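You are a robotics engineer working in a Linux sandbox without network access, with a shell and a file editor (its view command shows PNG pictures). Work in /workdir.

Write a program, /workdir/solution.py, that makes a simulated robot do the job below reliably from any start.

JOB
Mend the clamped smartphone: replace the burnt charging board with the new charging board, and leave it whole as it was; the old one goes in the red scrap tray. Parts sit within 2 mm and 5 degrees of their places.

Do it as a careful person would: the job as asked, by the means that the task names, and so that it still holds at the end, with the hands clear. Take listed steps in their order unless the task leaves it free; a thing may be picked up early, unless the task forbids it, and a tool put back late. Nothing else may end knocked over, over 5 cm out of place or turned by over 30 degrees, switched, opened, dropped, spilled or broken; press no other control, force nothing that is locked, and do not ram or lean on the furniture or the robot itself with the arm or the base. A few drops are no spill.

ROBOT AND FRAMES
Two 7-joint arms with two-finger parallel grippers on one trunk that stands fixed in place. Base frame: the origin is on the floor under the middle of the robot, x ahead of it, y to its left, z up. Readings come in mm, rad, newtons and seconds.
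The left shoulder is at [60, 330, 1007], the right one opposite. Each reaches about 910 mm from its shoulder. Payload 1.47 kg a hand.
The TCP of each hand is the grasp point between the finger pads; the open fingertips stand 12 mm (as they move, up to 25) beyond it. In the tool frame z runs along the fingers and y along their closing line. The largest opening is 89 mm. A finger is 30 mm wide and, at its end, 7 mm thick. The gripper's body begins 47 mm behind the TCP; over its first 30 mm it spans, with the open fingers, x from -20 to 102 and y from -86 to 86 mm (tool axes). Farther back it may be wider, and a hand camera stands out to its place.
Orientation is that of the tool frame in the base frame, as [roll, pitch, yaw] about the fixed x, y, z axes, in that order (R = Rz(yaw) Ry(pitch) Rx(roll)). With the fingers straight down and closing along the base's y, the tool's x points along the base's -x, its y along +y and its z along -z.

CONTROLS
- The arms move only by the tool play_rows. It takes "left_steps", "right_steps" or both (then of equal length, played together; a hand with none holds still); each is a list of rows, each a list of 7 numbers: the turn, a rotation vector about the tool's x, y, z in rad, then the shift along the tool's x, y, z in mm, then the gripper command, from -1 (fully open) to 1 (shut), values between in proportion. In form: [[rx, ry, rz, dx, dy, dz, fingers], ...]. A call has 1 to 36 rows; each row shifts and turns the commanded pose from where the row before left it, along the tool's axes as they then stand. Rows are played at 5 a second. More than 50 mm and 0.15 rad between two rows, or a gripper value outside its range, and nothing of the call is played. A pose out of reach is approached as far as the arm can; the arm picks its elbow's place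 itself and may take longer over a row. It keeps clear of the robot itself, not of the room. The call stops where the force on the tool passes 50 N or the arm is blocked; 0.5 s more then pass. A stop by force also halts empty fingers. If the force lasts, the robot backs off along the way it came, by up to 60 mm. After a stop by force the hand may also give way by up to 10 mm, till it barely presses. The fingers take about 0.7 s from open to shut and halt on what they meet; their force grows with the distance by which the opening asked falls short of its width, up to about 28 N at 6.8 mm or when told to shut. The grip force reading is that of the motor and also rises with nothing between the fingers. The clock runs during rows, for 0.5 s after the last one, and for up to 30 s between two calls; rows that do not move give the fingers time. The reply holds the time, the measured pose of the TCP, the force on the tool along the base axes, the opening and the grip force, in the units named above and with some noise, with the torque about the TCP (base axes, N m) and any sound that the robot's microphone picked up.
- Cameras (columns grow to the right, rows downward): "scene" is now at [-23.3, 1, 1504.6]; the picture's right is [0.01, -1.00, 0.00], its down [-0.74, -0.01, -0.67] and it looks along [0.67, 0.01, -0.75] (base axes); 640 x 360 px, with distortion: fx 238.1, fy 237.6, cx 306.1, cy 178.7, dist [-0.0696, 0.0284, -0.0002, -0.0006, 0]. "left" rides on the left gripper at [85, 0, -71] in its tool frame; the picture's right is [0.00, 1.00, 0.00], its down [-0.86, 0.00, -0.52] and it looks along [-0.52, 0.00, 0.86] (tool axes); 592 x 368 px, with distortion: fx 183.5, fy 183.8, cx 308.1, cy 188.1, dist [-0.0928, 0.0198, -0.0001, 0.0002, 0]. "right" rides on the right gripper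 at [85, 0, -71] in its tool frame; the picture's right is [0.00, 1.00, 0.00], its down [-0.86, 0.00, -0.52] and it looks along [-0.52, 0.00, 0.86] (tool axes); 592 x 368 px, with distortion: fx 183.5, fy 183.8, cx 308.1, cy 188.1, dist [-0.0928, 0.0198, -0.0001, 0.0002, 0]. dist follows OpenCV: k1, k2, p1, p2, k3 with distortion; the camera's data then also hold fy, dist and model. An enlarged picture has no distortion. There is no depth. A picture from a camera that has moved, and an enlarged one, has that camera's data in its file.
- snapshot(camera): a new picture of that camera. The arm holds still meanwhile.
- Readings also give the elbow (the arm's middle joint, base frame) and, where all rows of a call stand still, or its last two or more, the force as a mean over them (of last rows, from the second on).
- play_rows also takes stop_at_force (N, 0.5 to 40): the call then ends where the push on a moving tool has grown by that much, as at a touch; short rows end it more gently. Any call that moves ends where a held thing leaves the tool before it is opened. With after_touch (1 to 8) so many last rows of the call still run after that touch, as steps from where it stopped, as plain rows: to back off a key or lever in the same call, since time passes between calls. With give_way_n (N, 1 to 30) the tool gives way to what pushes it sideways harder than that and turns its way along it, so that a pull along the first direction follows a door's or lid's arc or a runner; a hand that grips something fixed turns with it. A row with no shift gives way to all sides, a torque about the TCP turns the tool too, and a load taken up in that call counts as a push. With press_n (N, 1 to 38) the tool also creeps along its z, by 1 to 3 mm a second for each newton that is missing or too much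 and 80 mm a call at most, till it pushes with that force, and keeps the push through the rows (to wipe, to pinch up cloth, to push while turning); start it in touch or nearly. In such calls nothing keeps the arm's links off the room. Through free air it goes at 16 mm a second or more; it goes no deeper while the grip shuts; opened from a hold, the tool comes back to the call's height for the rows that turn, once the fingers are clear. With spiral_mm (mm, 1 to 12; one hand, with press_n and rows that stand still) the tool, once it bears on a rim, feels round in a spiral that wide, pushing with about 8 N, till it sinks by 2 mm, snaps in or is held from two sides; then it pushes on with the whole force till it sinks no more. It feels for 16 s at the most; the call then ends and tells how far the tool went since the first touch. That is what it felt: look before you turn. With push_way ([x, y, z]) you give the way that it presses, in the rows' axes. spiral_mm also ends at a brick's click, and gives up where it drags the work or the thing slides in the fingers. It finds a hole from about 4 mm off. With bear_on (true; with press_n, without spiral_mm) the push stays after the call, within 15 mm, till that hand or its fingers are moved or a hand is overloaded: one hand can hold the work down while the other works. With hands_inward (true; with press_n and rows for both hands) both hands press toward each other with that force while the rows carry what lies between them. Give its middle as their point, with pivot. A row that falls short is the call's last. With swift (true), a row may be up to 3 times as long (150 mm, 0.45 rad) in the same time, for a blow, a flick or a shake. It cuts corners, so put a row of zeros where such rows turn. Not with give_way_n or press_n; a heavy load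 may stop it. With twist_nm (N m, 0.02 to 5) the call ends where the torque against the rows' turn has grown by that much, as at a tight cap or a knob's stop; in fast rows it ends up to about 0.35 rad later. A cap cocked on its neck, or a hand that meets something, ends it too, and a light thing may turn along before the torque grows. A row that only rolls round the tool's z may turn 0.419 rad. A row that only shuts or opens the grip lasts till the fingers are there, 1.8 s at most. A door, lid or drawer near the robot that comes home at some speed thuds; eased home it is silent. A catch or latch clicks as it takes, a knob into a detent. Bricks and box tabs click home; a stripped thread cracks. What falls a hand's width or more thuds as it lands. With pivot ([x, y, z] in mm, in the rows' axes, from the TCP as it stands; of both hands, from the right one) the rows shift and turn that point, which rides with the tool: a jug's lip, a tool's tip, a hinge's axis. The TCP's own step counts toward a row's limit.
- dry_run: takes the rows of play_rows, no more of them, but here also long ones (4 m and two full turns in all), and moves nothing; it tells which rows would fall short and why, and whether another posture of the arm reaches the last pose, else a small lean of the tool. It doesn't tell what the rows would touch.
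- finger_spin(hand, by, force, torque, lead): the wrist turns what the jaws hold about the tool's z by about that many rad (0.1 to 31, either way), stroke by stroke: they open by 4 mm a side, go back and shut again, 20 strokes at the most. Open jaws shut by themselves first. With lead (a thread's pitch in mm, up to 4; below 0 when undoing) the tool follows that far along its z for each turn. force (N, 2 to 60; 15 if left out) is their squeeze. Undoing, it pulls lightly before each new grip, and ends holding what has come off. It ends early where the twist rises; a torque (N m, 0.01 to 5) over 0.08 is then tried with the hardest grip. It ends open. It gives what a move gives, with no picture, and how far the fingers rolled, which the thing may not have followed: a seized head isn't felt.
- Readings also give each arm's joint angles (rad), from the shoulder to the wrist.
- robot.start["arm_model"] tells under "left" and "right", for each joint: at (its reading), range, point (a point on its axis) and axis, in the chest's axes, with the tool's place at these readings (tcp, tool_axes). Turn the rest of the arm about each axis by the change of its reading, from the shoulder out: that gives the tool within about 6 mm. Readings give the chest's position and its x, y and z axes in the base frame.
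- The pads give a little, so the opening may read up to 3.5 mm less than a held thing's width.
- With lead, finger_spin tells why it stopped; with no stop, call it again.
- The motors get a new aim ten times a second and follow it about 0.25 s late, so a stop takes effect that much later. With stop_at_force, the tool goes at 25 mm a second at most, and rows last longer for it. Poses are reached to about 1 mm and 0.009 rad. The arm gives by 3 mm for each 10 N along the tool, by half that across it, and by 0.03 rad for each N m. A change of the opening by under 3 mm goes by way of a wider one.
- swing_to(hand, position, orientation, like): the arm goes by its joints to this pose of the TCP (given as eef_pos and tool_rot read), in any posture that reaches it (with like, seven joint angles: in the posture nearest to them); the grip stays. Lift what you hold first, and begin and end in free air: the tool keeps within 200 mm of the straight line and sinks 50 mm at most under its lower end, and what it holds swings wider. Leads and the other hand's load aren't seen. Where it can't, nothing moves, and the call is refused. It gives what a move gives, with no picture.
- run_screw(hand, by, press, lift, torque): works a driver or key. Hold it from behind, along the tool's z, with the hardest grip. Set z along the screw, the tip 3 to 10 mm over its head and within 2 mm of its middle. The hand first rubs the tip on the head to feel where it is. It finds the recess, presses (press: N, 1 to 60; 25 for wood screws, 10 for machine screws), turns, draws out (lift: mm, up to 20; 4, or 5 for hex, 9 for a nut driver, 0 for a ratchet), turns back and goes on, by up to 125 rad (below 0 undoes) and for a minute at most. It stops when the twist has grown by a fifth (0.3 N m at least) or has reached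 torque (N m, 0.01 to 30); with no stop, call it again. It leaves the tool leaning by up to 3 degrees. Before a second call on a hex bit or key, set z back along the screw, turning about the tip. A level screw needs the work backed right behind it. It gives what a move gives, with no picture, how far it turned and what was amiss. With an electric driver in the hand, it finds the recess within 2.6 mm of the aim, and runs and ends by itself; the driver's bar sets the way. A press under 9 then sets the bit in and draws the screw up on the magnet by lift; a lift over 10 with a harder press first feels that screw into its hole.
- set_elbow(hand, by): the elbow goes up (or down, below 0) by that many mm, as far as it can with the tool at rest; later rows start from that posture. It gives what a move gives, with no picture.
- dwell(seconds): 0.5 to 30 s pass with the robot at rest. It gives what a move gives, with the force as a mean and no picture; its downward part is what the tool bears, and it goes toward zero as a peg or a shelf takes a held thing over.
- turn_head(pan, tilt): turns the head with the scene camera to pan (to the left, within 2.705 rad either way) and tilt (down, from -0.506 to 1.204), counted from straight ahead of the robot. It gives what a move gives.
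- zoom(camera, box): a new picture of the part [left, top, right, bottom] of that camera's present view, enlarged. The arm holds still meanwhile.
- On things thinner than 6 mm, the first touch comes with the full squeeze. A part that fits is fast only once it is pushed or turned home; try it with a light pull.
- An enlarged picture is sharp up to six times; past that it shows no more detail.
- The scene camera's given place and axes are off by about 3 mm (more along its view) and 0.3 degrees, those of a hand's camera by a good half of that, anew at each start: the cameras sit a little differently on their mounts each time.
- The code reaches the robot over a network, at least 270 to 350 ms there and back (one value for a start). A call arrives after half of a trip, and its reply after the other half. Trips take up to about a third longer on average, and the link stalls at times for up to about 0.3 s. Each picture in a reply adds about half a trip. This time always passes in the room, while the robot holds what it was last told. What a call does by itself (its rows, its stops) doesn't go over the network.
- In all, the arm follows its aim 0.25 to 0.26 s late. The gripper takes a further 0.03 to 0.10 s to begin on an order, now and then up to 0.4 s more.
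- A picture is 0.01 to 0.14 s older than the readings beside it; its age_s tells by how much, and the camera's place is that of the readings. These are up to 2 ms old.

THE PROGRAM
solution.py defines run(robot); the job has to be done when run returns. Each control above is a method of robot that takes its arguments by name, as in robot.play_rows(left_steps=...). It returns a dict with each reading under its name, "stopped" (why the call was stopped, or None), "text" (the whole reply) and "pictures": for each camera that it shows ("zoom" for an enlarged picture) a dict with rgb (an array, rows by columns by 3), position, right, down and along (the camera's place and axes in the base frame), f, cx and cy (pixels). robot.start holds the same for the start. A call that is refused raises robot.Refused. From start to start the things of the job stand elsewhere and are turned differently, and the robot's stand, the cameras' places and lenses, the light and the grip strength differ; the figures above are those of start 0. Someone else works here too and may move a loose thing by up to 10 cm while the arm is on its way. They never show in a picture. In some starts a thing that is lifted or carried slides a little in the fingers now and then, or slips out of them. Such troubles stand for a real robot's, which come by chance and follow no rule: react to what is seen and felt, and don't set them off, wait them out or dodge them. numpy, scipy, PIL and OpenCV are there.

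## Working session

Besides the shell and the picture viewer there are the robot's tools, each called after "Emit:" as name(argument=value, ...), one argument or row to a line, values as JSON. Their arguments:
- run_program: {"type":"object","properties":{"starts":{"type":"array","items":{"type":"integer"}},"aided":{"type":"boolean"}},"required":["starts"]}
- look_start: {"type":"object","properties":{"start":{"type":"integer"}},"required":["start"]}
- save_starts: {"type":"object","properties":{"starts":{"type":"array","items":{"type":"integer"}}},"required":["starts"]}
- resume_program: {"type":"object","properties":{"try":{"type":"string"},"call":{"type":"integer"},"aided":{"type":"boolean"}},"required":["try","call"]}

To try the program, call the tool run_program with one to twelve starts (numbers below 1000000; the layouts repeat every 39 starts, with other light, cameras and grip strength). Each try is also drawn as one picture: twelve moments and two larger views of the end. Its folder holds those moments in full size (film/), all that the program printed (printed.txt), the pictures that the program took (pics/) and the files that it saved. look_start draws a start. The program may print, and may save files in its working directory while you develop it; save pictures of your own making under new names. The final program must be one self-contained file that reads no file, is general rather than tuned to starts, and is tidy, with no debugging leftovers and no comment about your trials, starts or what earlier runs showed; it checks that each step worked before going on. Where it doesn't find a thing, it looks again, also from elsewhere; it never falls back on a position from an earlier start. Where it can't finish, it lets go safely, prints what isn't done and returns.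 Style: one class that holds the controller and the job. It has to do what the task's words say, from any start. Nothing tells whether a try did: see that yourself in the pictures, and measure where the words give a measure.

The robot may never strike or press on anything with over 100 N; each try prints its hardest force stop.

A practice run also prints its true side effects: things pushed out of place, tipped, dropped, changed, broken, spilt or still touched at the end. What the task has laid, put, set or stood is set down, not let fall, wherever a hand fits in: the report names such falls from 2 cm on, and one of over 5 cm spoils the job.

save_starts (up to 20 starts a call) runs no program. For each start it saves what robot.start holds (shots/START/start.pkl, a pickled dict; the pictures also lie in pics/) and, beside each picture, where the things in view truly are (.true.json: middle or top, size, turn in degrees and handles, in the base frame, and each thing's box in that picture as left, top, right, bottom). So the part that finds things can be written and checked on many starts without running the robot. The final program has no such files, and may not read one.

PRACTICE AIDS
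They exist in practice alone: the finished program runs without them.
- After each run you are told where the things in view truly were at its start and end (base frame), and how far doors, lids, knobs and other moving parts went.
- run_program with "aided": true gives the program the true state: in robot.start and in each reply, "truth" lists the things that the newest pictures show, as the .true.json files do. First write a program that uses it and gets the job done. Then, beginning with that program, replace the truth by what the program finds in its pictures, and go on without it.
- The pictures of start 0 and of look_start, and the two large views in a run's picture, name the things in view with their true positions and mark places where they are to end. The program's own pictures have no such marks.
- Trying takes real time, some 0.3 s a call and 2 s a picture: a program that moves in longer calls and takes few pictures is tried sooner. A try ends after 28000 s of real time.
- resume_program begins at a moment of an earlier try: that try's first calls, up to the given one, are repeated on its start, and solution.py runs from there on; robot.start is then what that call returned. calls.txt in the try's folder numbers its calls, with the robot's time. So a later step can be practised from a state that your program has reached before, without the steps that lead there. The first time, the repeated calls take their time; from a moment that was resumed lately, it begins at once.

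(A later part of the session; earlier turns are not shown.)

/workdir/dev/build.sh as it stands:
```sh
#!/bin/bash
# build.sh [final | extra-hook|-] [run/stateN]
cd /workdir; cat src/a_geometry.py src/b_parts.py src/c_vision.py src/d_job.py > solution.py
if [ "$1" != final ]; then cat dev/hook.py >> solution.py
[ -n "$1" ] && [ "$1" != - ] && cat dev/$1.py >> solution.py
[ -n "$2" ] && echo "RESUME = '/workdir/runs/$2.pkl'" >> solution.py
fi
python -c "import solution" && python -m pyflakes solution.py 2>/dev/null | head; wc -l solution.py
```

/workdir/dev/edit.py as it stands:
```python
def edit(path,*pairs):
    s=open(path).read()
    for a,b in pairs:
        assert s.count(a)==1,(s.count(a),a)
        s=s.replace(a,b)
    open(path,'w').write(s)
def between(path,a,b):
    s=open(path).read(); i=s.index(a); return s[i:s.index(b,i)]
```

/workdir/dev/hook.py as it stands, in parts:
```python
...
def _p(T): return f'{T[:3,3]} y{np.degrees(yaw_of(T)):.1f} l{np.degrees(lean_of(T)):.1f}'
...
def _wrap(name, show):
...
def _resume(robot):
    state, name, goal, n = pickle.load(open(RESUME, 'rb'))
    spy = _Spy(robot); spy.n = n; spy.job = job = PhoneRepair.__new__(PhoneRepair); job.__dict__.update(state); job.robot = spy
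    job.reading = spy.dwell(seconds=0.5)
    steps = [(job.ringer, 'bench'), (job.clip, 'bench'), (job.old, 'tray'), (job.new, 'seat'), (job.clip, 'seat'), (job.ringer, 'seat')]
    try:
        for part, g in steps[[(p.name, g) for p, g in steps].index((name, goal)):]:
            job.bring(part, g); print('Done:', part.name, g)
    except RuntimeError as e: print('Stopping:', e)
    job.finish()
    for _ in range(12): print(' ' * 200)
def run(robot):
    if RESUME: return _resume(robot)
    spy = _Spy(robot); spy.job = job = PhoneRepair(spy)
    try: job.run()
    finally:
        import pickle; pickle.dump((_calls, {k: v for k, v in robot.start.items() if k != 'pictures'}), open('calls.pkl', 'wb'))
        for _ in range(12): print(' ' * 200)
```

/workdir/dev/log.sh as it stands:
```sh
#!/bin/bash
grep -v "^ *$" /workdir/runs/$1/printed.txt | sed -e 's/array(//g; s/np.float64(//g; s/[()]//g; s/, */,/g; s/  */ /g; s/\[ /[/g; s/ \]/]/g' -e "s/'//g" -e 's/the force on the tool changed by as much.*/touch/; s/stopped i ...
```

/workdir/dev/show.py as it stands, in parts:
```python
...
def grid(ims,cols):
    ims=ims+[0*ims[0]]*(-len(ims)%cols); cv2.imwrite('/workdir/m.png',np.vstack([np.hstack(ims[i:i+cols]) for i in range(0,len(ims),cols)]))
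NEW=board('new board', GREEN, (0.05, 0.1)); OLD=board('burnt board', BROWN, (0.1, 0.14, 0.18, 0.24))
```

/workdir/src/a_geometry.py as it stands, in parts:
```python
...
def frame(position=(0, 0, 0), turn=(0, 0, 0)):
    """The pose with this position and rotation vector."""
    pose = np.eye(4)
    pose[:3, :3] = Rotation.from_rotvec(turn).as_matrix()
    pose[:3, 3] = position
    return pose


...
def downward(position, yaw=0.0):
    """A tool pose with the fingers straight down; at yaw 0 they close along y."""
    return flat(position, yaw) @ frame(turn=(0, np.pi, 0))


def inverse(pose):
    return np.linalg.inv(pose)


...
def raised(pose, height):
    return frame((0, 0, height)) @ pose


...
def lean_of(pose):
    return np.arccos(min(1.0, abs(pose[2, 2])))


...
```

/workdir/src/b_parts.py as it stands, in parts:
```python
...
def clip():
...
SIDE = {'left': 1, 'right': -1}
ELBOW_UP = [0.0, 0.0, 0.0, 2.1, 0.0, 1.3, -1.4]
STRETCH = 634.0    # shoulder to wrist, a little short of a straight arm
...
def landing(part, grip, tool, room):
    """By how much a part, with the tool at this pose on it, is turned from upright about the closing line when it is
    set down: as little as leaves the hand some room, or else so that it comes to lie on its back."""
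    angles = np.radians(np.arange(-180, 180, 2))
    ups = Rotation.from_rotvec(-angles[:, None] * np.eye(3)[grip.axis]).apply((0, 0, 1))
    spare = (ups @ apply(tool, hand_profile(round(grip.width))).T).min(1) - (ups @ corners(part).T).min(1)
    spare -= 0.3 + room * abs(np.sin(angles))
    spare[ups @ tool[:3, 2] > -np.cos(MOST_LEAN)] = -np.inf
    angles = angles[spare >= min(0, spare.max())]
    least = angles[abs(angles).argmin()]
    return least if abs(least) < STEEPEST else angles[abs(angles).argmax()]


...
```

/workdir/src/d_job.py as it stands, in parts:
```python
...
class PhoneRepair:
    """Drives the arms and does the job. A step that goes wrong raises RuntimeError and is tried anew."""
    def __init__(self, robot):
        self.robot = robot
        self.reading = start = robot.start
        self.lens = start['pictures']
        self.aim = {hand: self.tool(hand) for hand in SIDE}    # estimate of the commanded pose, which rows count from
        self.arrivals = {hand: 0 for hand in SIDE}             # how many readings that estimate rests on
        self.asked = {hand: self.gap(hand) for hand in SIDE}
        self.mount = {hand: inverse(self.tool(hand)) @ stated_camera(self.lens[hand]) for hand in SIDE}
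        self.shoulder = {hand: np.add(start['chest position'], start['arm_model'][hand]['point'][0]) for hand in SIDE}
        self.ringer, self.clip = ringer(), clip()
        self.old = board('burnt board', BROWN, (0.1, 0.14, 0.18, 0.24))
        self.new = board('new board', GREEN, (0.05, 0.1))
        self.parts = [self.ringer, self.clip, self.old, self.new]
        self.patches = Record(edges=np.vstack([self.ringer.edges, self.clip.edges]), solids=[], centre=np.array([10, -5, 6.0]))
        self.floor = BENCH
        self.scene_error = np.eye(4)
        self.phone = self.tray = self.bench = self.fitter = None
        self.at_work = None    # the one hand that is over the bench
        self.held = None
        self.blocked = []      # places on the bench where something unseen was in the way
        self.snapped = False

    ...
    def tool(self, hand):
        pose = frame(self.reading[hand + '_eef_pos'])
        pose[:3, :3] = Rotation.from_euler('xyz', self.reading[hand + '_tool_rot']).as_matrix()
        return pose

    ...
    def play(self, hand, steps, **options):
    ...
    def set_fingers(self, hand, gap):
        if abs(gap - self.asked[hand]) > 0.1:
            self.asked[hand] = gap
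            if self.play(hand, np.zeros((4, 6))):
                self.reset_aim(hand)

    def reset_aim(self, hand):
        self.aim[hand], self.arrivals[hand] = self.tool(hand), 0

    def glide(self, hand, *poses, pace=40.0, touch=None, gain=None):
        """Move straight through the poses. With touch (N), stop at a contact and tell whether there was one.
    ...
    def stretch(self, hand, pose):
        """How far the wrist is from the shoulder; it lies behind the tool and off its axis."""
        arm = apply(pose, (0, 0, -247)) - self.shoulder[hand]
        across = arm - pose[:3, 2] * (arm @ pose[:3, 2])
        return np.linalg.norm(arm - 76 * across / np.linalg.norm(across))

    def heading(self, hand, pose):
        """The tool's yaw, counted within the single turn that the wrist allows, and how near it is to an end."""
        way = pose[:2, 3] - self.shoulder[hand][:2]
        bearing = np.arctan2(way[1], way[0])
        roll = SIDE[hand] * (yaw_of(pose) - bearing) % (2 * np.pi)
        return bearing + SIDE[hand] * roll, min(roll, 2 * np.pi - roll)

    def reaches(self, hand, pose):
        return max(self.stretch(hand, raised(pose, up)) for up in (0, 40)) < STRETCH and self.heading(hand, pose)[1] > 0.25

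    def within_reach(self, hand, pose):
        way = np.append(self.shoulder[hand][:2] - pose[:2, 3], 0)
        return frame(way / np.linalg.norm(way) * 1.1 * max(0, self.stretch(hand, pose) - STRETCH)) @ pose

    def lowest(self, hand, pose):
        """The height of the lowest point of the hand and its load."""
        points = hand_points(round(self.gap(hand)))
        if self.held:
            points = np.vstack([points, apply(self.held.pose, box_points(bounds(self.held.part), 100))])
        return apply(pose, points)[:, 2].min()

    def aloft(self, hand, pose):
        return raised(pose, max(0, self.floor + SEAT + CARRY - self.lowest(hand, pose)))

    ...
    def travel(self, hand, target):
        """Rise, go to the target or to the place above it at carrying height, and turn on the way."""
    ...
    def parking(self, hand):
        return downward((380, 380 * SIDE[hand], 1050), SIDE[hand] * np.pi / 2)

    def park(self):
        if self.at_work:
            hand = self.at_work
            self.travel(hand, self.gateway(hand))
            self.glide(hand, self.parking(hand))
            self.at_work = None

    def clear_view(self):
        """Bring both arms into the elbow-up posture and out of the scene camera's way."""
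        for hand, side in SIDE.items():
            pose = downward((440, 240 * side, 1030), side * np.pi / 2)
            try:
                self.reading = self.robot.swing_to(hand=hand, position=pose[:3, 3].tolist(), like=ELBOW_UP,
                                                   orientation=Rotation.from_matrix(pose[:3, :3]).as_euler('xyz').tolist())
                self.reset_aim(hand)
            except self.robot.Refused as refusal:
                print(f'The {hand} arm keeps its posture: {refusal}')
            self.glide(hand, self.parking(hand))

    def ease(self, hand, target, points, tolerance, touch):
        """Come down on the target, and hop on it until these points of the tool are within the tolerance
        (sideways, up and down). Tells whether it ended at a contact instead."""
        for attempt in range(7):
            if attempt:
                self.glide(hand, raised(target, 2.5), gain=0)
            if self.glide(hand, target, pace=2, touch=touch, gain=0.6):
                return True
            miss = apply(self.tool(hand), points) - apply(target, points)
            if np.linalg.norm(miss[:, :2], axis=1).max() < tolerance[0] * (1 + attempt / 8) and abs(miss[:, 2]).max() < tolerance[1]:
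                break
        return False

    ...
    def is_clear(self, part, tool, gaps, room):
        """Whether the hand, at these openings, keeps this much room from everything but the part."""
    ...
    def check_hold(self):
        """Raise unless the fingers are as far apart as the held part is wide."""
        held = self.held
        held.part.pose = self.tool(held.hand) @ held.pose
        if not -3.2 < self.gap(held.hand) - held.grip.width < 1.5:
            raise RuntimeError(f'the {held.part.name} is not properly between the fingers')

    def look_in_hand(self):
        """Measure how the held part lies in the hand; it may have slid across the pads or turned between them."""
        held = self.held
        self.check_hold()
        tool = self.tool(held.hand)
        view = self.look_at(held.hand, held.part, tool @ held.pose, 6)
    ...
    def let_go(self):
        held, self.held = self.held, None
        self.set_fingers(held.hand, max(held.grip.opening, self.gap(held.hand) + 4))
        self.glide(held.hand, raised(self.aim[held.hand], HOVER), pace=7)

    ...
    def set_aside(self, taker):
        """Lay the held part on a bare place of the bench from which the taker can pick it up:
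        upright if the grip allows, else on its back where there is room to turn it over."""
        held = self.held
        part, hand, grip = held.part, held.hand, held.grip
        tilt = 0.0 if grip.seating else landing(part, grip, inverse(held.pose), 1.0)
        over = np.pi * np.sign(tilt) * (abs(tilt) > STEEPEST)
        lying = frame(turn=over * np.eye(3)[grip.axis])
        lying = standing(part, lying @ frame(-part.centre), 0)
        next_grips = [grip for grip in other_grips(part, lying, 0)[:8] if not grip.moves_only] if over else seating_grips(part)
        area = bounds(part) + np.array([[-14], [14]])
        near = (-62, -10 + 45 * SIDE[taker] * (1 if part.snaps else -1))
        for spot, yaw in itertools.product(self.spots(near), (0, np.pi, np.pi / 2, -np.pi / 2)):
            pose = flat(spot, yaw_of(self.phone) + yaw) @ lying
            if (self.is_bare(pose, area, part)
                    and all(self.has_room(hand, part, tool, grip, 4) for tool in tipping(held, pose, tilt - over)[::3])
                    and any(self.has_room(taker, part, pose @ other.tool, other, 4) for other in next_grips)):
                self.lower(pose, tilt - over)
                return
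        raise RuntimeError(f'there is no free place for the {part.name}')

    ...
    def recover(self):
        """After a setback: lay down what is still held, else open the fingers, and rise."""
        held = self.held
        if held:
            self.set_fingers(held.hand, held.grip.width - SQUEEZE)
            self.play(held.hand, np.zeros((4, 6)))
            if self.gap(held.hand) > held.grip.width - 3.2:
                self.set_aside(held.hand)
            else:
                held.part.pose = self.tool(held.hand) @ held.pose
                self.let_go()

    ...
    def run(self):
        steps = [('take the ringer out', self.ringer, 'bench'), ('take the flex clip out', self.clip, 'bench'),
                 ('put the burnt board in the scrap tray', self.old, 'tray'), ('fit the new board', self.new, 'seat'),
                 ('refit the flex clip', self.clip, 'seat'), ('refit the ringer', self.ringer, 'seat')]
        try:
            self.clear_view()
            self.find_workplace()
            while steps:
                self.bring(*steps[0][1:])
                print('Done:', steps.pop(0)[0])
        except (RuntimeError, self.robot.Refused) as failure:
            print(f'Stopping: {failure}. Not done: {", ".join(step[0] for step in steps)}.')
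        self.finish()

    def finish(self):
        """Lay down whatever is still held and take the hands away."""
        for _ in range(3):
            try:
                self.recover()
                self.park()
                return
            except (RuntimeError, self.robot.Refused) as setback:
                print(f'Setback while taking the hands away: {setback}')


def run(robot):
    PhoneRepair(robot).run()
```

```bash
cd /workdir && dev/log.sh 020_start0 200 | sed -n '/Done: fit the new/,$p' | grep -v "set_aside\|^Setback: there is no free" | head -70; ls runs/020_start0/state*
```

```text
Done: fit the new board
#195 t432.8 at_rest [549.99 -169.3 738.06] y-0.1 l0.9,->,[549.58 -168.72 739.23] y-0.5 l0.0 [0.98]
#195 t432.8 find flex clip,right,[549.58 -168.72 739.23] y-0.5 l0.0,[561.66,-159.82,742.58],[561.0,-160.0,742.0],-90.0,0 [0.98,0.98]
#195 t432.8 plan_grip False,1,6.5,8,[3.09,9. ,1.87],[541.84 -159.65 767.15] y179.5 l51.6,307 
#198 t450.0 ease False,miss,[0.63,0.21,1.08] 
#201 t455.2 ease False,miss,[-0.06,0.09,0.4] 
 #208 t476.1 [row 6 right hand: touch
 tip 210 False F [0.1,-1.9,3.0] gap 14.0 z 0.8 lean 40
 tip 211 False F [-0.3,0.7,1.0] gap 14.0 z 0.6 lean 36
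 tip 212 False F [-0.4,0.5,1.7] gap 14.0 z 0.5 lean 32
 #213 t483.4 [row 2 right hand: the force on the tool passed its limit at 50 N the readings are from after the]
#213 lower raised [] [540.3 -161.3 769.4] y-0.4 l30.9,14.0
flip failed the right hand did not arrive: row 2 right hand: the force on the tool passed its limit at 50 N the readings are from after the stop; the commanded pose is now the measured one
 #219 t497.9 [row 6 right hand: touch
 tip 221 False F [-0.4,0.2,-0.4] gap 14.0 z 0.2 lean 39
 tip 222 False F [-0.3,-0.3,-0.5] gap 14.0 z -0.5 lean 36
 tip 223 False F [-0.2,0.4,1.2] gap 14.0 z 0.1 lean 33
 tip 224 False F [0.2,-0.2,-0.3] gap 14.0 z -0.4 lean 29
 tip 225 False F [-0.7,0.5,1.2] gap 14.0 z -0.0 lean 26
 tip 226 False F [-1.3,0.9,2.0] gap 14.0 z 0.7 lean 22
 tip 227 False F [-1.4,0.6,0.8] gap 14.0 z -0.0 lean 19
 tip 228 False F [-1.3,0.0,2.4] gap 14.0 z 0.7 lean 15
 tip 229 False F [-1.6,0.4,2.3] gap 14.0 z 0.6 lean 12
 tip 230 False F [0.4,0.7,2.7] gap 14.0 z 1.3 lean 8
 let go at [-66.65 -109.26 -10.76] y0.1 l59.8 F [0.4,0.7,2.7] gap 14.0 snap False
#232 t518.1 lower [549.3 -169.07 739.23] y0.1 l0.0,[86.] 
#235 t524.0 at_rest [550.16 -151.48 744.79] y-179.3 l0.7,->,[549.91 -150.78 745.93] y-179.6 l0.0 [0.97]
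#235 t524.0 find flex clip,right,[549.91 -150.78 745.93] y-179.6 l0.0,[561.97,-159.7 ,742.58],[563.0,-160.0,746.0],91.0,160 [0.85,0.98,0.98,0.98,0.98,0.79,0.79,0.97]
#235 t524.0 plan_grip False,1,6.5,8,[3.09,9. ,1.87],[542.15 -159.83 767.15] y-179.6 l51.6,307 
#238 t541.2 at_rest [549.94 -151.47 744.82] y-179.6 l0.7,->,[549.45 -151.45 745.93] y-179.6 l0.0 [0.97]
#239 t544.8 ease False,miss,[0.15,-0.71,0.97] 
#240 t546.9 ease False,miss,[-0.1 ,0.29,0.1] 
#242 t551.0 pick 14.1,off,[0.09,0. ,0.13],[1.663,1.484,-1.363,2.508,-0.593,-0.895,1.895] [0.98,0.97]
 #247 t567.1 [row 5 right hand: touch
 tip 249 False F [0.1,0.2,3.1] gap 14.1 z 1.2 lean 39
 tip 250 False F [0.3,-1.0,3.2] gap 14.1 z 1.2 lean 35
 tip 251 False F [-0.8,0.0,3.6] gap 14.1 z 1.2 lean 32
 tip 252 False F [0.1,-0.2,3.5] gap 14.1 z 1.0 lean 29
 tip 253 False F [-0.8,0.3,4.4] gap 14.1 z 1.7 lean 25
 tip 254 False F [-1.9,0.6,3.7] gap 14.1 z 0.8 lean 22
 tip 255 False F [0.0,0.6,0.5] gap 14.1 z -0.7 lean 19
 tip 256 False F [-1.1,0.4,1.3] gap 14.1 z 0.1 lean 16
 tip 257 False F [-0.6,0.1,0.7] gap 14.1 z -0.1 lean 12
 tip 258 False F [-0.8,0.0,0.4] gap 14.1 z 0.1 lean 8
 let go at [-66.95 -109.17 -10.51] y-0.1 l60.1 F [-0.8,0.0,0.4] gap 14.1 snap False
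#260 t587.1 lower [549.3 -169.07 739.23] y0.1 l0.0,[86.] 
#263 t593.0 at_rest [551.39 -169.38 737.55] y0.9 l1.0,->,[550.82 -168.54 739.23] y0.4 l0.0 [0.96]
#263 t593.0 find flex clip,right,[550.82 -168.54 739.23] y0.4 l0.0,[562.76,-159.45,742.58],[563.0,-160.0,742.0],-90.0,0 [0.98,0.96]
#263 t593.0 plan_grip True,1,0,35,[16.98,9. ,4.37],[572.16 -159.39 767.05] y-179.6 l4.3,446 
#266 t599.5 at_rest [550.81 -169.12 738.36] y0.3 l0.8,->,[551.34 -169.36 739.23] y0.4 l0.0 [1.0]
#267 t603.1 ease False,miss,[-0.43,-0.06,-0.15] 
#270 t608.1 ease False,miss,[-0.18,0.37,-0.05] 
#272 t612.2 pick 14.0,off,[0.18,-0. ,0.06],[0.883,1.292,-1.262,1.314,-1.894,-1.29,2.782] [0.97,1.0]
 #274 t615.6 [right hand out of reach,approached as far as the arm can: row 3 row 3: joint 7 at its end 1 is at the shoul]
Setback: the right hand did not arrive: out of reach
 #278 t623.6 [row 5 right hand: touch
 let go at [-70.79 -109.06 -20.64] y0.0 l0.2 F [0.2,-0.9,0.0] gap 14.0 snap False
#280 t627.5 lower [549.3 -169.07 739.23] y0.1 l0.0,[0.] 
#283 t633.2 at_rest [549.97 -169.81 737.96] y0.7 l0.9,->,[549.51 -169.15 739.23] y0.3 l0.0 [0.97]
#283 t633.2 find flex clip,right,[549.51 -169.15 739.23] y0.3 l0.0,[561.47,-160.09,742.58],[561.0,-160.0,742.0],-90.0,0 [0.99,0.97]
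#283 t633.2 plan_grip True,1,0,35,[16.98,9. ,4.37],[570.87 -160.04 767.06] y-179.7 l4.3,445 
#286 t639.8 at_rest [549.51 -169.72 738.39] y0.2 l0.6,->,[550.13 -169.9 739.23] y0.4 l0.0 [1.0]
#287 t643.2 ease False,miss,[-0.07,0.23,-0.45] 
#288 t645.0 ease False,miss,[0.02,-0.11,-0.15] 
#290 t649.1 pick 14.1,off,[-0.02,-0. ,0.15],[0.909,1.351,-1.349,1.33,-1.81,-1.344,2.758] [0.98,1.0]
 #292 t652.7 [right hand out of reach,approached as far as the arm can: row 3 row 3: joint 7 at its end 1 is at the shoul]
Setback: the right hand did not arrive: out of reach
 #296 t660.7 [row 6 right hand: touch
 let go at [-69.7 -110.06 -21.42] y0.1 l0.1 F [-0.5,0.4,-0.4] gap 14.1 snap False
#298 t664.4 lower [549.3 -169.07 739.23] y0.1 l0.0,[0.] 
runs/020_start0/state111.pkl
runs/020_start0/state139.pkl
runs/020_start0/state160.pkl
runs/020_start0/state193.pkl
runs/020_start0/state213.pkl
runs/020_start0/state260.pkl
runs/020_start0/state274.pkl
runs/020_start0/state292.pkl
runs/020_start0/state310.pkl
runs/020_start0/state330.pkl
runs/020_start0/state348.pkl
runs/020_start0/state349.pkl
runs/020_start0/state350.pkl
runs/020_start0/state351.pkl
runs/020_start0/state352.pkl
runs/020_start0/state353.pkl
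runs/020_start0/state354.pkl
runs/020_start0/state355.pkl
runs/020_start0/state356.pkl
runs/020_start0/state357.pkl
runs/020_start0/state53.pkl
runs/020_start0/state70.pkl
runs/020_start0/state86.pkl
```

```bash
cd /workdir && dev/log.sh 020_start0 200 | sed -n '/^#298/,$p' | tail -n +14 | head -24; python - <<'E'
import pickle,numpy as np
c,s=pickle.load(open('/workdir/runs/020_start0/calls.pkl','rb'))
for n,name,kw,o in c:
    if n in (196,198,204,206,208,210,211,212,213,215,230): print(n,o['right_joint angles'],o['right_elbow'],o['right_eef_pos'])
E
```

```text
#319 t706.9 at_rest [550.03 -169.35 737.72] y0.3 l1.0,->,[549.51 -168.57 739.23] y-0.1 l0.0 [0.97]
#319 t706.9 find flex clip,right,[549.51 -168.57 739.23] y-0.1 l0.0,[561.53,-159.6 ,742.58],[561.0,-160.0,742.0],-90.0,0 [0.99,0.97]
#319 t706.9 plan_grip True,1,0,35,[16.98,9. ,4.37],[570.94 -159.62 767.06] y179.9 l4.3,445 
#322 t713.4 at_rest [549.43 -169.15 738.52] y-0.2 l0.7,->,[549.76 -169.42 739.23] y-0.0 l0.0 [1.0]
#323 t716.9 ease False,miss,[0.01,-0.6 ,-0.35] 
#326 t721.9 ease False,miss,[-0.41,0.22,-0.35] 
#328 t726.0 pick 14.2,off,[0.41,-0. ,0.34],[0.911,1.361,-1.363,1.321,-1.805,-1.356,2.773] [0.98,1.0]
 #330 t729.4 [right hand out of reach,approached as far as the arm can: row 3 row 3: joint 7 at its end 1 is at the shoul]
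Setback: the right hand did not arrive: out of reach
 #334 t737.6 [row 6 right hand: touch
 let go at [-70.9 -108.49 -20.63] y0.0 l0.2 F [-0.4,-0.7,0.0] gap 14.2 snap False
#336 t741.3 lower [549.3 -169.07 739.23] y0.1 l0.0,[0.] 
#339 t747.0 at_rest [549.5 -168.94 737.95] y0.8 l0.9,->,[549.06 -168.31 739.23] y0.3 l0.0 [0.98]
#339 t747.0 find flex clip,right,[549.06 -168.31 739.23] y0.3 l0.0,[561.01,-159.24,742.58],[561.0,-160.0,742.0],-90.0,0 [0.98,0.98]
#339 t747.0 plan_grip True,1,0,35,[16.98,9. ,4.37],[570.42 -159.19 767.06] y-179.7 l4.3,445 
#342 t753.6 at_rest [549.04 -168.62 738.77] y0.4 l0.7,->,[549.35 -168.8 739.23] y0.6 l0.0 [1.0]
#343 t756.9 ease False,miss,[0.06,0.61,0.56] 
 #344 t758.9 [row 6 right hand: touch
#344 t758.9 ease True,miss,[0.23,-1.09,-0.67] 
#346 t762.8 pick 14.1,off,[-0.2 ,0. ,0.69],[0.913,1.354,-1.353,1.335,-1.803,-1.344,2.742] [0.98,1.0]
 #348 t766.1 [right hand out of reach,approached as far as the arm can: row 3 row 3: joint 7 at its end 1 is at the shoul]
Setback: the right hand did not arrive: out of reach
Setback: there is no free place for the flex clip
Setback: there is no free place for the flex clip
196 [0.365, 0.244, -0.009, 2.159, 0.003, 0.733, -1.222] [171.7, -286.5, 1279.2] [516.4, -160.2, 830.9]
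198 [1.421, 0.904, -0.916, 2.573, 0.052, -0.702, 0.922] [138.2, -89.6, 1162.6] [542.4, -159.4, 774.2]
204 [1.463, 0.794, -0.981, 2.609, 0.028, -0.649, 0.859] [128.1, -105.8, 1190.3] [541.5, -160.4, 801.8]
206 [0.681, 0.318, -0.367, 2.253, -2.271, 0.176, -0.543] [178.0, -258.0, 1267.7] [548.3, -160.6, 804.6]
208 [0.613, 0.407, -0.271, 2.227, -2.4, 0.237, -0.386] [201.8, -248.7, 1255.2] [548.6, -160.1, 769.9]
210 [0.634, 0.414, -0.318, 2.203, -2.318, 0.154, -0.475] [201.7, -246.9, 1255.9] [546.4, -159.8, 770.9]
211 [0.686, 0.431, -0.405, 2.18, -2.194, 0.054, -0.599] [202.4, -241.5, 1253.5] [544.4, -160.3, 771.6]
212 [0.817, 0.475, -0.585, 2.162, -2.007, -0.075, -0.763] [200.2, -225.6, 1247.0] [543.1, -160.2, 772.0]
213 [0.918, 0.518, -0.707, 2.161, -1.936, -0.147, -0.794] [197.0, -205.7, 1241.8] [540.3, -161.3, 769.4]
215 [0.918, 0.517, -0.705, 2.161, -1.936, -0.145, -0.794] [197.0, -205.7, 1241.8] [540.4, -161.2, 769.6]
230 [0.986, 1.033, -1.068, 1.63, -2.079, -0.976, -0.403] [243.8, -133.3, 1131.9] [538.8, -160.4, 767.1]
```

```bash
cd /workdir && python - <<'E'
exec(open('dev/edit.py').read())
D='src/d_job.py'
edit('src/b_parts.py',("spare -= 0.3 + room","spare -= 0.45 + room"))
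edit(D,
(between(D,"    def reaches(","    def within_reach("),
'''    def reaches(self, hand, pose):
        """Whether the arm gets there without stretching, rolling the wrist to its end or straightening it."""
        way = pose[:2, 3] - self.shoulder[hand][:2]
        return (max(self.stretch(hand, raised(pose, up)) for up in (0, 40)) < STRETCH
                and self.heading(hand, pose)[1] > 0.22 + lean_of(pose) and pose[:2, 2] @ way < 0.33 * np.linalg.norm(way))

'''),
("tilt = 0.0 if grip.seating else landing(part, grip, inverse(held.pose), 1.0)","tilt = landing(part, grip, inverse(held.pose), 1.0)"),
("""            self.reset_aim(hand)
            raise RuntimeError(f'the {hand} hand did not arrive""","""            self.reset_aim(hand)
            self.strained = self.strained if stopped and 'left the tool' in stopped else hand
            raise RuntimeError(f'the {hand} hand did not arrive"""),
("        self.held = None\n","        self.strained = None   # a hand whose arm may have got into a bad posture\n        self.held = None\n"),
(between(D,"    def clear_view(","    def ease("),
'''    def withdraw(self, hand):
        """Bring an arm from free air into the elbow-up posture and out of the scene camera's way."""
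        pose = downward((440, 240 * SIDE[hand], 1030), SIDE[hand] * np.pi / 2)
        try:
            self.reading = self.robot.swing_to(hand=hand, position=pose[:3, 3].tolist(), like=ELBOW_UP,
                                               orientation=Rotation.from_matrix(pose[:3, :3]).as_euler('xyz').tolist())
            self.reset_aim(hand)
        except self.robot.Refused as refusal:
            print(f'The {hand} arm keeps its posture: {refusal}')
        self.glide(hand, self.parking(hand))
        self.at_work = None if self.at_work == hand else self.at_work

'''),
("            self.clear_view()\n","            for hand in SIDE:\n                self.withdraw(hand)\n"),
("""                held.part.pose = self.tool(held.hand) @ held.pose
                self.let_go()

    def attempt""","""                held.part.pose = self.tool(held.hand) @ held.pose
                self.let_go()
        hand, self.strained = self.strained, None
        if hand:
            now = self.aim[hand]
            self.glide(hand, raised(now, 60), frame((min(0, 480 - now[0, 3]), 0, max(60, 1000 - now[2, 3]))) @ now)
            self.withdraw(hand)

    def attempt"""),
('"""After a setback: lay down what is still held, else open the fingers, and rise."""','"""After a setback: lay down what is still held, else open the fingers; then sort out the arm\'s posture."""'),
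(between(D,"    def finish(","def run(robot)"),
'''    def finish(self):
        """Lay down whatever is still held, if need be just where the hand is, and take the hands away."""
        for attempt in range(4):
            try:
                if self.held and attempt > 1:
                    hand = self.held.hand
                    self.glide(hand, raised(self.aim[hand], self.floor - self.lowest(hand, self.aim[hand])), pace=3, touch=3)
                    self.let_go()
                self.recover()
                self.park()
                return
            except (RuntimeError, self.robot.Refused) as setback:
                print(f'Setback while taking the hands away: {setback}')


'''))
edit('dev/hook.py',("job.robot = spy\n","job.robot = spy; job.__dict__.setdefault('strained', None)\n"))
E
dev/build.sh x_flip 020_start0/state193
```

```text
1400 solution.py
```

Emit:
resume_program(
  try="020_start0",
  call=193,
  aided=true,
)

```text
start 0: the program ran to its end; ended at 777 s after 161 calls; force stops 0; side effects: none; picture: runs/021_start0/film.png
truly, at the start (base frame, mm): new charging board middle [566.0, -270.0, 743.0], turned 131.0 degrees; steel flex clip middle [632.0, -51.0, 764.0], turned -90.0 degrees; black ringer module middle [629.0, -79.0, 764.0], turned -90.0 degrees; burnt charging board middle [620.0, -60.0, 763.0], turned -90.0 degrees; scrap top [670.0, 210.0, 744.0], turned -90.0 degrees; red scrap tray middle [670.0, 210.0, 750.0], turned -90.0 degrees; board rest middle [650.0, -250.0, 744.0], turned -90.0 degrees; battery drawer middle [689.0, 492.0, 1017.0], slid to -0.0 (shut 0.0, open 115.0); sim tray drawer middle [689.0, 492.0, 955.0], slid to 0.0 (shut 0.0, open 115.0)
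truly, at the end (base frame, mm): new charging board middle [567.0, -272.0, 743.0], turned 131.0 degrees; steel flex clip middle [632.0, -51.0, 764.0], turned -90.0 degrees; black ringer module middle [629.0, -79.0, 764.0], turned -90.0 degrees; burnt charging board middle [651.0, 217.0, 747.0], turned 91.0 degrees; scrap top [670.0, 210.0, 744.0], turned -90.0 degrees; battery drawer middle [689.0, 492.0, 1017.0], slid to -0.0 (shut 0.0, open 115.0); sim tray drawer middle [689.0, 492.0, 955.0], slid to 0.0 (shut 0.0, open 115.0); lens drawer middle [689.0, 492.0, 893.0], slid to 0.0 (shut 0.0, open 115.0); motor drawer middle [689.0, 592.0, 955.0], slid to -0.0 (shut 0.0, open 115.0); shield drawer middle [689.0, 592.0, 893.0], slid to -0.0 (shut 0.0, open 115.0); board rest middle [650.0, -250.0, 744.0], turned -90.0 degrees; white lead middle [610.0, -596.0, 742.0]
truly, parts that move: battery drawer slides from 0 (shut) to 115 (open) mm: -0 at the start, -0 to -0 on the way, -0 at the end; sim tray drawer slides from 0 (shut) to 115 (open) mm: 0 at the start, 0 to 0 on the way, 0 at the end; lens drawer slides from 0 (shut) to 115 (open) mm: 0 at the start, 0 to 0 on the way, 0 at the end; motor drawer slides from 0 (shut) to 115 (open) mm: -0 at the start, -0 to -0 on the way, -0 at the end; shield drawer slides from 0 (shut) to 115 (open) mm: -0 at the start, -0 to -0 on the way, -0 at the end
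rue
#352 t770.8 check_seated ([629.0, -79.0, 764.0], -90.0, 0) [0.91]
Done: ringer seat
```

```bash
cd /workdir && dev/log.sh 021_start0 200 | grep -v "at_rest\|ease\|tip.*False" | head -70
```

```text
#196 t427.9 find flex clip,right,[548.93 -169.18 739.23] y0.1 l0.0,[560.91,-160.15,742.58],[561.0,-161.0,742.0],-90.0,0 [0.97,0.97]
#196 t427.9 plan_grip False,1,7.0,7,[22.25,9. ,1.87],[575.04 -160.12 768.83] y-179.9 l28.6,589 
 #206 t454.7 [row 3 right hand: touch
 #212 t472.2 [row 5 right hand: touch
 let go at [-50.21 -81.57 -26.26] y90.0 l39.8 F [-0.4,0.3,0.5] gap 13.8 snap False
#226 t494.3 lower [570.32 -180.03 739.23] y90.1 l0.0,[-94.] 
#229 t502.6 find flex clip,right,[552.2 -179.45 745.93] y-89.6 l0.0,[561.11,-167.38,742.58],[561.0,-170.0,747.0],-180.0,155 [1.0,0.99]
#229 t502.6 plan_grip False,1,6.5,8,[20.91,9. ,1.87],[560.97 -147.57 767.15] y90.4 l51.6,561 
#238 t532.5 pick 13.9,off,[0.63,0. ,0.33],[1.096,1.021,-0.658,1.445,-0.185,1.337,2.22] [0.86,0.85]
 #243 t548.9 [row 4 right hand: touch
 let go at [-50.55 -88.06 -30.79] y89.8 l60.1 F [0.0,0.7,-0.6] gap 13.9 snap False
#256 t569.1 lower [570.32 -180.03 739.23] y90.1 l0.0,[-86.] 
#259 t572.4 find flex clip,right,[570.23 -179.34 739.23] y90.4 l0.0,[561.15,-167.4 ,742.58],[561.0,-168.0,742.0],0.0,0 [1.0,0.99]
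#259 t572.4 plan_grip True,1,0,35,[16.98,9. ,4.37],[561.09 -157.99 767.05] y-89.6 l4.3,448 
#266 t586.2 pick 13.8,off,[-0.35,-0. ,0.25],[0.18,0.473,0.134,2.021,0.019,0.634,-1.29] [0.84,0.84]
#269 t592.1 look_in_hand moved,[0.15,-0.05,-0.],[0.01,-0.11,0.02],[631.14,-50.7 ,778.06],[631.0,-51.0,778.0],-90.0,0 [0.82]
 #277 t606.7 [heard: snap,row 8 right hand: touch
 let go at [0.15 -0.25 0.46] y-0.3 l0.1 F [-0.2,-0.5,0.8] gap 13.8 snap True
#280 t610.4 check_seated [632.0,-51.0,764.0],-90.0,0 [0.91]
Done: flex clip seat
#282 t615.1 find ringer,right,[540.95 -121.49 739.23] y90.3 l0.0,[560.4 ,-112.39,742.88],[561.0,-113.0,742.0],0.0,0 [0.97,0.97]
#282 t615.1 plan_grip False,1,5.7,13,[-0.94,-19.5 ,2.17],[560.47 -126.57 769.02] y90.3 l34.4,431 
 #293 t657.3 [row 5 right hand: touch
 let go at [-78.18 -62.79 -10.33] y90.0 l47.2 F [0.2,-0.5,-0.1] gap 27.0 snap True
#306 t678.0 lower [541.71 -121.08 739.23] y90.1 l0.0,[88.] 
#309 t682.0 find ringer,right,[581.03 -118.44 746.53] y-89.5 l0.0,[561.46,-109.6 ,742.88],[561.0,-110.0,742.0],-180.0,180 [0.97,0.98]
#309 t682.0 plan_grip False,1,5.7,13,[18.94,-19.5 ,2.17],[561.35 -95.42 769.02] y-89.5 l34.4,553 
#316 t702.4 pick 26.9,off,[-0.27,-0. ,0.08],[0.721,0.792,-0.124,1.496,-0.419,1.248,-0.752] [0.98,0.98]
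 #320 t713.4 [row 4 right hand: touch
 let go at [-39.66 -74.28 -22.59] y-90.1 l47.0 F [0.4,-0.5,0.2] gap 26.9 snap True
#333 t734.1 lower [580.68 -103.01 739.23] y-89.9 l0.0,[-88.] 
#336 t737.8 find ringer,right,[580.66 -101.32 739.23] y-89.6 l0.0,[561.23,-110.47,742.88],[561.0,-111.0,742.0],-180.0,0 [0.96,0.96]
#336 t737.8 plan_grip True,0,0,84,[9. ,-20.85,4.58],[559.23 -110.49 766.08] y-179.6 l0.0,469 
#344 t756.0 pick 32.2,off,[0. ,-0.22,0.08],[0.665,0.545,-0.267,1.918,0.204,0.714,0.269] [0.96,0.98]
#347 t761.9 look_in_hand moved,[0.02,0.1 ,-0.],[-0.05,0.02,0.68],[629.76,-78.73,777.67],[630.0,-79.0,777.0],-90.0,0 [0.95]
 #349 t767.1 [heard: snap,row 7 right hand: touch
 let go at [0.06 0.24 0.49] y-0.2 l0.2 F [0.3,0.3,0.1] gap 32.2 snap True
#352 t770.8 check_seated [629.0,-79.0,764.0],-90.0,0 [0.91]
Done: ringer seat
```

```bash
cd /workdir && ls runs/021_start0/v*.pkl | head; cat dev/v.py; cat > dev/pv.py <<'E'
import sys,pickle,cv2,numpy as np
# pv.py run n n ... : show saved zoom views
ims=[]
for a in sys.argv[2:]:
    run,n=(a.split(':') if ':' in a else (sys.argv[1],a))
    d=pickle.load(open(f'/workdir/runs/{run}/v{int(n):03d}.pkl','rb')); im=np.clip(d['rgb'][:,:,::-1]*1.4,0,255).astype(np.uint8)
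    im=cv2.resize(im,(500,311)); cv2.putText(im,a,(3,14),0,0.5,(0,255,255),1); ims.append(im)
c=min(len(ims),2 if len(ims)<=4 else 3); ims+=[0*ims[0]]*(-len(ims)%c)
cv2.imwrite('/workdir/m.png',np.vstack([np.hstack(ims[i:i+c]) for i in range(0,len(ims),c)]))
E
python dev/pv.py 021_start0 229 232
```

```text
runs/021_start0/v196.pkl
runs/021_start0/v229.pkl
runs/021_start0/v232.pkl
runs/021_start0/v259.pkl
runs/021_start0/v262.pkl
runs/021_start0/v269.pkl
runs/021_start0/v280.pkl
runs/021_start0/v282.pkl
runs/021_start0/v309.pkl
runs/021_start0/v312.pkl
import sys,pickle,time,json,glob
sys.path.insert(0,'/workdir/dev')
exec(''.join(open(f'/workdir/src/{n}.py').read() for n in('a_geometry','b_parts','c_vision')))
from ortho import tile
np.set_printoptions(suppress=True,precision=2,linewidth=200)
def L(f): return pickle.load(open(f,'rb'))
S=[0,2,4,6,11,15,18,19,21,24,29,37]
def draw(v,f,k=0):
    im=v.rgb[:,:,::-1].copy(); m=f.matches[k]; e=edge_errors(m,f.pose)
    for p,k in zip(pixels(v,apply(f.pose,m.points)),e): cv2.circle(im,tuple(np.round(p).astype(int)),1,(0,255,255) if abs(k)<.3 else (0,0,255),-1)
    return im
```

View /workdir/m.png

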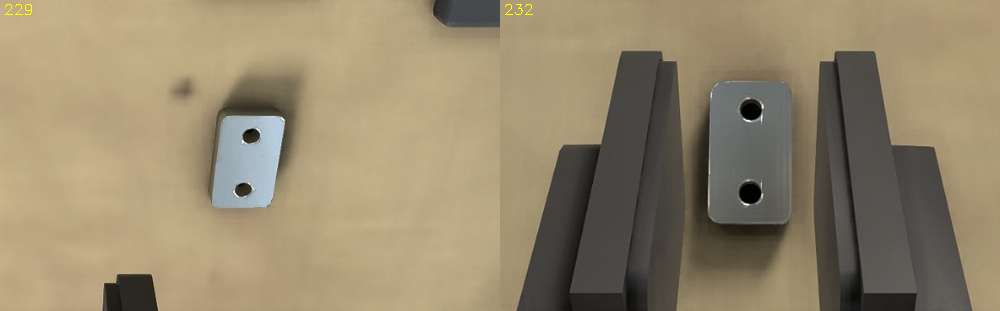

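```bash
cd /workdir && cat > dev/x_drop.py <<'E'

_wrap('lower', lambda s, a, r, b: (_p(a[0]), np.degrees(a[1:])))
_wrap('recognise', lambda s, a, r, b: r is not None and (_p(r), r[2, 2] > 0))
_carry = PhoneRepair.carry
_drops = {'left': 4, 'rng': None}
def carry(s, pose):
    if _drops['rng'] is None: _drops['rng'] = np.random.default_rng()
    rng = _drops['rng']
    if _drops['left'] and s.held.grip.seating and rng.random() < 0.5:
        _drops['left'] -= 1
        hand = s.held.hand; now = s.aim[hand]; target = pose @ inverse(s.held.pose)
        way = (target - now)[:3, 3] * (1, 1, 0)
        mid = frame(way * rng.uniform(0, 1)) @ now
        for _ in range(20):
            leaned = mid @ frame(turn=(0, rng.uniform(-0.9, 0.9), 0))
            if s.reaches(hand, leaned) and s.is_clear(s.held.part, s.aloft(hand, leaned), [10], 3): mid = leaned; break
        s.travel(hand, raised(s.aloft(hand, mid), rng.uniform(0, 15)))
        asked = s.asked[hand]; s.asked[hand] = asked + 14
        step = way / (np.linalg.norm(way) + 1e-6) * rng.uniform(3, 14) @ s.aim[hand][:3, :3]
        s.play(hand, [[0, 0, 0, *step]] * 3)
        s.asked[hand] = asked; s.play(hand, np.zeros((3, 6))); s.reset_aim(hand)
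        print('DROP', s.held.part.name, 'lean %.0f' % np.degrees(lean_of(mid)))
        raise RuntimeError('test drop')
    _carry(s, pose)
PhoneRepair.carry = carry
E
dev/build.sh x_drop
cat > dev/sum.sh <<'E'
#!/bin/bash
# sum.sh run : setbacks per start
for d in /workdir/runs/$1_start*; do echo "== $(basename $d)"; grep -h "^Setback\|^Stopping\|^DROP\|^Done\|Error" $d/printed.txt | cut -c1-${2:-90} | sed 's/^Done:.*/+/; s/^Setback: test drop//; s/^Setback: /S:/; s/the held thing left the tool.*/SLIP/; s/the .* hand did not arrive: //' | tr '\n' ' ' | tr -s ' '; echo; done
E
chmod +x dev/sum.sh
```

```text
1393 solution.py
```

Emit:
run_program(
  starts=[14,16,17,18],
  aided=true,
)

```text
start 14: the program ran to its end; ended at 630 s after 318 calls; force stops 0; side effects: none; picture: runs/022_start14/film.png
truly, at the start (base frame, mm): new charging board middle [721.0, -278.0, 743.0], turned 70.0 degrees; steel flex clip middle [632.0, -101.0, 764.0], turned -90.0 degrees; black ringer module middle [629.0, -129.0, 764.0], turned -90.0 degrees; burnt charging board middle [620.0, -110.0, 763.0], turned -90.0 degrees; scrap top [670.0, 160.0, 744.0], turned -90.0 degrees; red scrap tray middle [670.0, 160.0, 750.0], turned -90.0 degrees; board rest middle [650.0, -300.0, 744.0], turned -90.0 degrees; battery drawer middle [689.0, 442.0, 1017.0], slid to -0.0 (shut 0.0, open 115.0); sim tray drawer middle [689.0, 442.0, 955.0], slid to 0.0 (shut 0.0, open 115.0); lens drawer middle [689.0, 442.0, 893.0], slid to 0.0 (shut 0.0, open 115.0)
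truly, at the end (base frame, mm): new charging board middle [619.0, -109.0, 763.0], turned -91.0 degrees; steel flex clip middle [632.0, -101.0, 764.0], turned -90.0 degrees; black ringer module middle [629.0, -129.0, 764.0], turned -90.0 degrees; burnt charging board middle [678.0, 126.0, 757.0], turned -90.0 degrees; scrap top [670.0, 160.0, 744.0], turned -90.0 degrees; battery drawer middle [689.0, 442.0, 1017.0], slid to -0.0 (shut 0.0, open 115.0); sim tray drawer middle [689.0, 442.0, 955.0], slid to 0.0 (shut 0.0, open 115.0); sub board drawer middle [689.0, 542.0, 1017.0], slid to 0.0 (shut 0.0, open 115.0); lens drawer middle [689.0, 442.0, 893.0], slid to 0.0 (shut 0.0, open 115.0); motor drawer middle [689.0, 542.0, 955.0], slid to -0.0 (shut 0.0, open 115.0); shield drawer middle [689.0, 542.0, 893.0], slid to -0.0 (shut 0.0, open 115.0); board rest middle [650.0, -300.0, 744.0], turned -90.0 degrees; top spares cabinet drawer middle [580.0, 600.0, 744.0], slid to 0.0 (shut 0.0, open 445.0)
truly, parts that move: battery drawer slides from 0 (shut) to 115 (open) mm: -0 at the start, -0 to -0 on the way, -0 at the end; sim tray drawer slides from 0 (shut) to 115 (open) mm: 0 at the start, 0 to 0 on the way, 0 at the end; lens drawer slides from 0 (shut) to 115 (open) mm: 0 at the start, 0 to 0 on the way, 0 at the end; sub board drawer slides from 0 (shut) to 115 (open) mm: 0 at the start, 0 to 0 on the way, 0 at the end; motor drawer slides from 0 (shut) to 115 (open) mm: -0 at the start, -0 to -0 on the way, -0 at the end; shield drawer slides from 0 (shut) to 115 (open) mm: -0 at the start, -0 to -0 on the way, -0 at the end; top spares cabinet drawer slides from 0 (shut) to 445 (open) mm: 0 at the start, 0 to 0 on the way, 0 at the end
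16 t624.5 check_seated ([629.0, -129.0, 764.0], -90.0, 0) [0.97]
Done: refit the ringer

start 16: the program ran to its end; ended at 617 s after 294 calls; force stops 0; side effects: none; picture: runs/022_start16/film.png
truly, at the start (base frame, mm): new charging board middle [543.0, -113.0, 743.0], turned 82.0 degrees; steel flex clip middle [632.0, -51.0, 764.0], turned -90.0 degrees; black ringer module middle [629.0, -79.0, 764.0], turned -90.0 degrees; burnt charging board middle [620.0, -60.0, 763.0], turned -90.0 degrees; scrap top [670.0, 210.0, 744.0], turned -90.0 degrees; red scrap tray middle [670.0, 210.0, 750.0], turned -90.0 degrees; battery drawer middle [689.0, 492.0, 1017.0], slid to -0.0 (shut 0.0, open 115.0); sim tray drawer middle [689.0, 492.0, 955.0], slid to 0.0 (shut 0.0, open 115.0); lens drawer middle [689.0, 492.0, 893.0], slid to 0.0 (shut 0.0, open 115.0); board rest middle [650.0, -250.0, 744.0], turned -90.0 degrees; sub board drawer middle [689.0, 592.0, 1017.0], slid to 0.0 (shut 0.0, open 115.0); motor drawer middle [689.0, 592.0, 955.0], slid to -0.0 (shut 0.0, open 115.0); shield drawer middle [689.0, 592.0, 893.0], slid to -0.0 (shut 0.0, open 115.0)
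truly, at the end (base frame, mm): new charging board middle [620.0, -59.0, 763.0], turned -90.0 degrees; steel flex clip middle [632.0, -51.0, 764.0], turned -90.0 degrees; black ringer module middle [629.0, -79.0, 764.0], turned -90.0 degrees; burnt charging board middle [663.0, 215.0, 747.0], turned 90.0 degrees; scrap top [670.0, 210.0, 744.0], turned -90.0 degrees; battery drawer middle [689.0, 492.0, 1017.0], slid to -0.0 (shut 0.0, open 115.0); sim tray drawer middle [689.0, 492.0, 955.0], slid to 0.0 (shut 0.0, open 115.0); lens drawer middle [689.0, 492.0, 893.0], slid to 0.0 (shut 0.0, open 115.0); motor drawer middle [689.0, 592.0, 955.0], slid to -0.0 (shut 0.0, open 115.0); shield drawer middle [689.0, 592.0, 893.0], slid to -0.0 (shut 0.0, open 115.0); board rest middle [650.0, -250.0, 744.0], turned -90.0 degrees; white lead middle [610.0, -596.0, 742.0]
truly, parts that move: battery drawer slides from 0 (shut) to 115 (open) mm: -0 at the start, -0 to -0 on the way, -0 at the end; sim tray drawer slides from 0 (shut) to 115 (open) mm: 0 at the start, 0 to 0 on the way, 0 at the end; lens drawer slides from 0 (shut) to 115 (open) mm: 0 at the start, 0 to 0 on the way, 0 at the end; sub board drawer slides from 0 (shut) to 115 (open) mm: 0 at the start, 0 to 0 on the way, 0 at the end; motor drawer slides from 0 (shut) to 115 (open) mm: -0 at the start, -0 to -0 on the way, -0 at the end; shield drawer slides from 0 (shut) to 115 (open) mm: -0 at the start, -0 to -0 on the way, -0 at the end
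292 t610.7 check_seated ([629.0, -79.0, 764.0], -90.0, 0) [0.96]
Done: refit the ringer

start 17: the program ran to its end; ended at 623 s after 294 calls; force stops 0; side effects: none; picture: runs/022_start17/film.png
truly, at the start (base frame, mm): new charging board middle [733.0, -337.0, 743.0], turned 151.0 degrees; steel flex clip middle [632.0, -51.0, 764.0], turned -90.0 degrees; black ringer module middle [629.0, -79.0, 764.0], turned -90.0 degrees; burnt charging board middle [620.0, -60.0, 763.0], turned -90.0 degrees; scrap top [670.0, 210.0, 744.0], turned -90.0 degrees; red scrap tray middle [670.0, 210.0, 750.0], turned -90.0 degrees; battery drawer middle [689.0, 492.0, 1017.0], slid to -0.0 (shut 0.0, open 115.0); sim tray drawer middle [689.0, 492.0, 955.0], slid to 0.0 (shut 0.0, open 115.0); lens drawer middle [689.0, 492.0, 893.0], slid to 0.0 (shut 0.0, open 115.0); board rest middle [650.0, -250.0, 744.0], turned -90.0 degrees; motor drawer middle [689.0, 592.0, 955.0], slid to -0.0 (shut 0.0, open 115.0)
truly, at the end (base frame, mm): new charging board middle [620.0, -59.0, 763.0], turned -90.0 degrees; steel flex clip middle [632.0, -51.0, 764.0], turned 90.0 degrees; black ringer module middle [629.0, -79.0, 764.0], turned -90.0 degrees; burnt charging board middle [667.0, 210.0, 747.0], turned 90.0 degrees; scrap top [670.0, 210.0, 744.0], turned -90.0 degrees; battery drawer middle [689.0, 492.0, 1017.0], slid to -0.0 (shut 0.0, open 115.0); sim tray drawer middle [689.0, 492.0, 955.0], slid to 0.0 (shut 0.0, open 115.0); lens drawer middle [689.0, 492.0, 893.0], slid to 0.0 (shut 0.0, open 115.0); motor drawer middle [689.0, 592.0, 955.0], slid to -0.0 (shut 0.0, open 115.0); shield drawer middle [689.0, 592.0, 893.0], slid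 to -0.0 (shut 0.0, open 115.0); board rest middle [650.0, -250.0, 744.0], turned -90.0 degrees; white lead middle [610.0, -596.0, 742.0]
truly, parts that move: battery drawer slides from 0 (shut) to 115 (open) mm: -0 at the start, -0 to -0 on the way, -0 at the end; sim tray drawer slides from 0 (shut) to 115 (open) mm: 0 at the start, 0 to 0 on the way, 0 at the end; lens drawer slides from 0 (shut) to 115 (open) mm: 0 at the start, 0 to 0 on the way, 0 at the end; motor drawer slides from 0 (shut) to 115 (open) mm: -0 at the start, -0 to -0 on the way, -0 at the end; shield drawer slides from 0 (shut) to 115 (open) mm: -0 at the start, -0 to -0 on the way, -0 at the end
292 t617.5 check_seated ([629.0, -79.0, 764.0], -90.0, 0) [0.97]
Done: refit the ringer

start 18: the program ran to its end; ended at 938 s after 435 calls; force stops 0; side effects: none; picture: runs/022_start18/film.png
truly, at the start (base frame, mm): new charging board middle [635.0, 122.0, 743.0], turned 78.0 degrees; steel flex clip middle [682.0, -1.0, 764.0], turned -90.0 degrees; black ringer module middle [679.0, -29.0, 764.0], turned -90.0 degrees; burnt charging board middle [670.0, -10.0, 763.0], turned -90.0 degrees; scrap top [720.0, 260.0, 744.0], turned -90.0 degrees; board rest middle [700.0, -200.0, 744.0], turned -90.0 degrees
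truly, at the end (base frame, mm): new charging board middle [635.0, 122.0, 743.0], turned 78.0 degrees; steel flex clip middle [603.0, -110.0, 742.0], turned -90.0 degrees; black ringer module middle [604.0, -62.0, 742.0], turned -90.0 degrees; burnt charging board middle [595.0, -6.0, 743.0], turned 0.0 degrees; scrap top [720.0, 260.0, 744.0], turned -90.0 degrees; battery drawer middle [739.0, 542.0, 1017.0], slid to -0.0 (shut 0.0, open 115.0); sim tray drawer middle [739.0, 542.0, 955.0], slid to 0.0 (shut 0.0, open 115.0); lens drawer middle [739.0, 542.0, 893.0], slid to 0.0 (shut 0.0, open 115.0); sub board drawer middle [739.0, 642.0, 1017.0], slid to 0.0 (shut 0.0, open 115.0); white lead middle [660.0, -546.0, 742.0]
truly, parts that move: battery drawer slides from 0 (shut) to 115 (open) mm: -0 at the start, -0 to -0 on the way, -0 at the end; sim tray drawer slides from 0 (shut) to 115 (open) mm: 0 at the start, 0 to 0 on the way, 0 at the end; lens drawer slides from 0 (shut) to 115 (open) mm: 0 at the start, 0 to 0 on the way, 0 at the end; sub board drawer slides from 0 (shut) to 115 (open) mm: 0 at the start, 0 to 0 on the way, 0 at the end
ap 7.9 snap False
#432 t927.4 lower ('[595.88  -5.98 740.13] y89.9 l0.0', array([0.]))
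```

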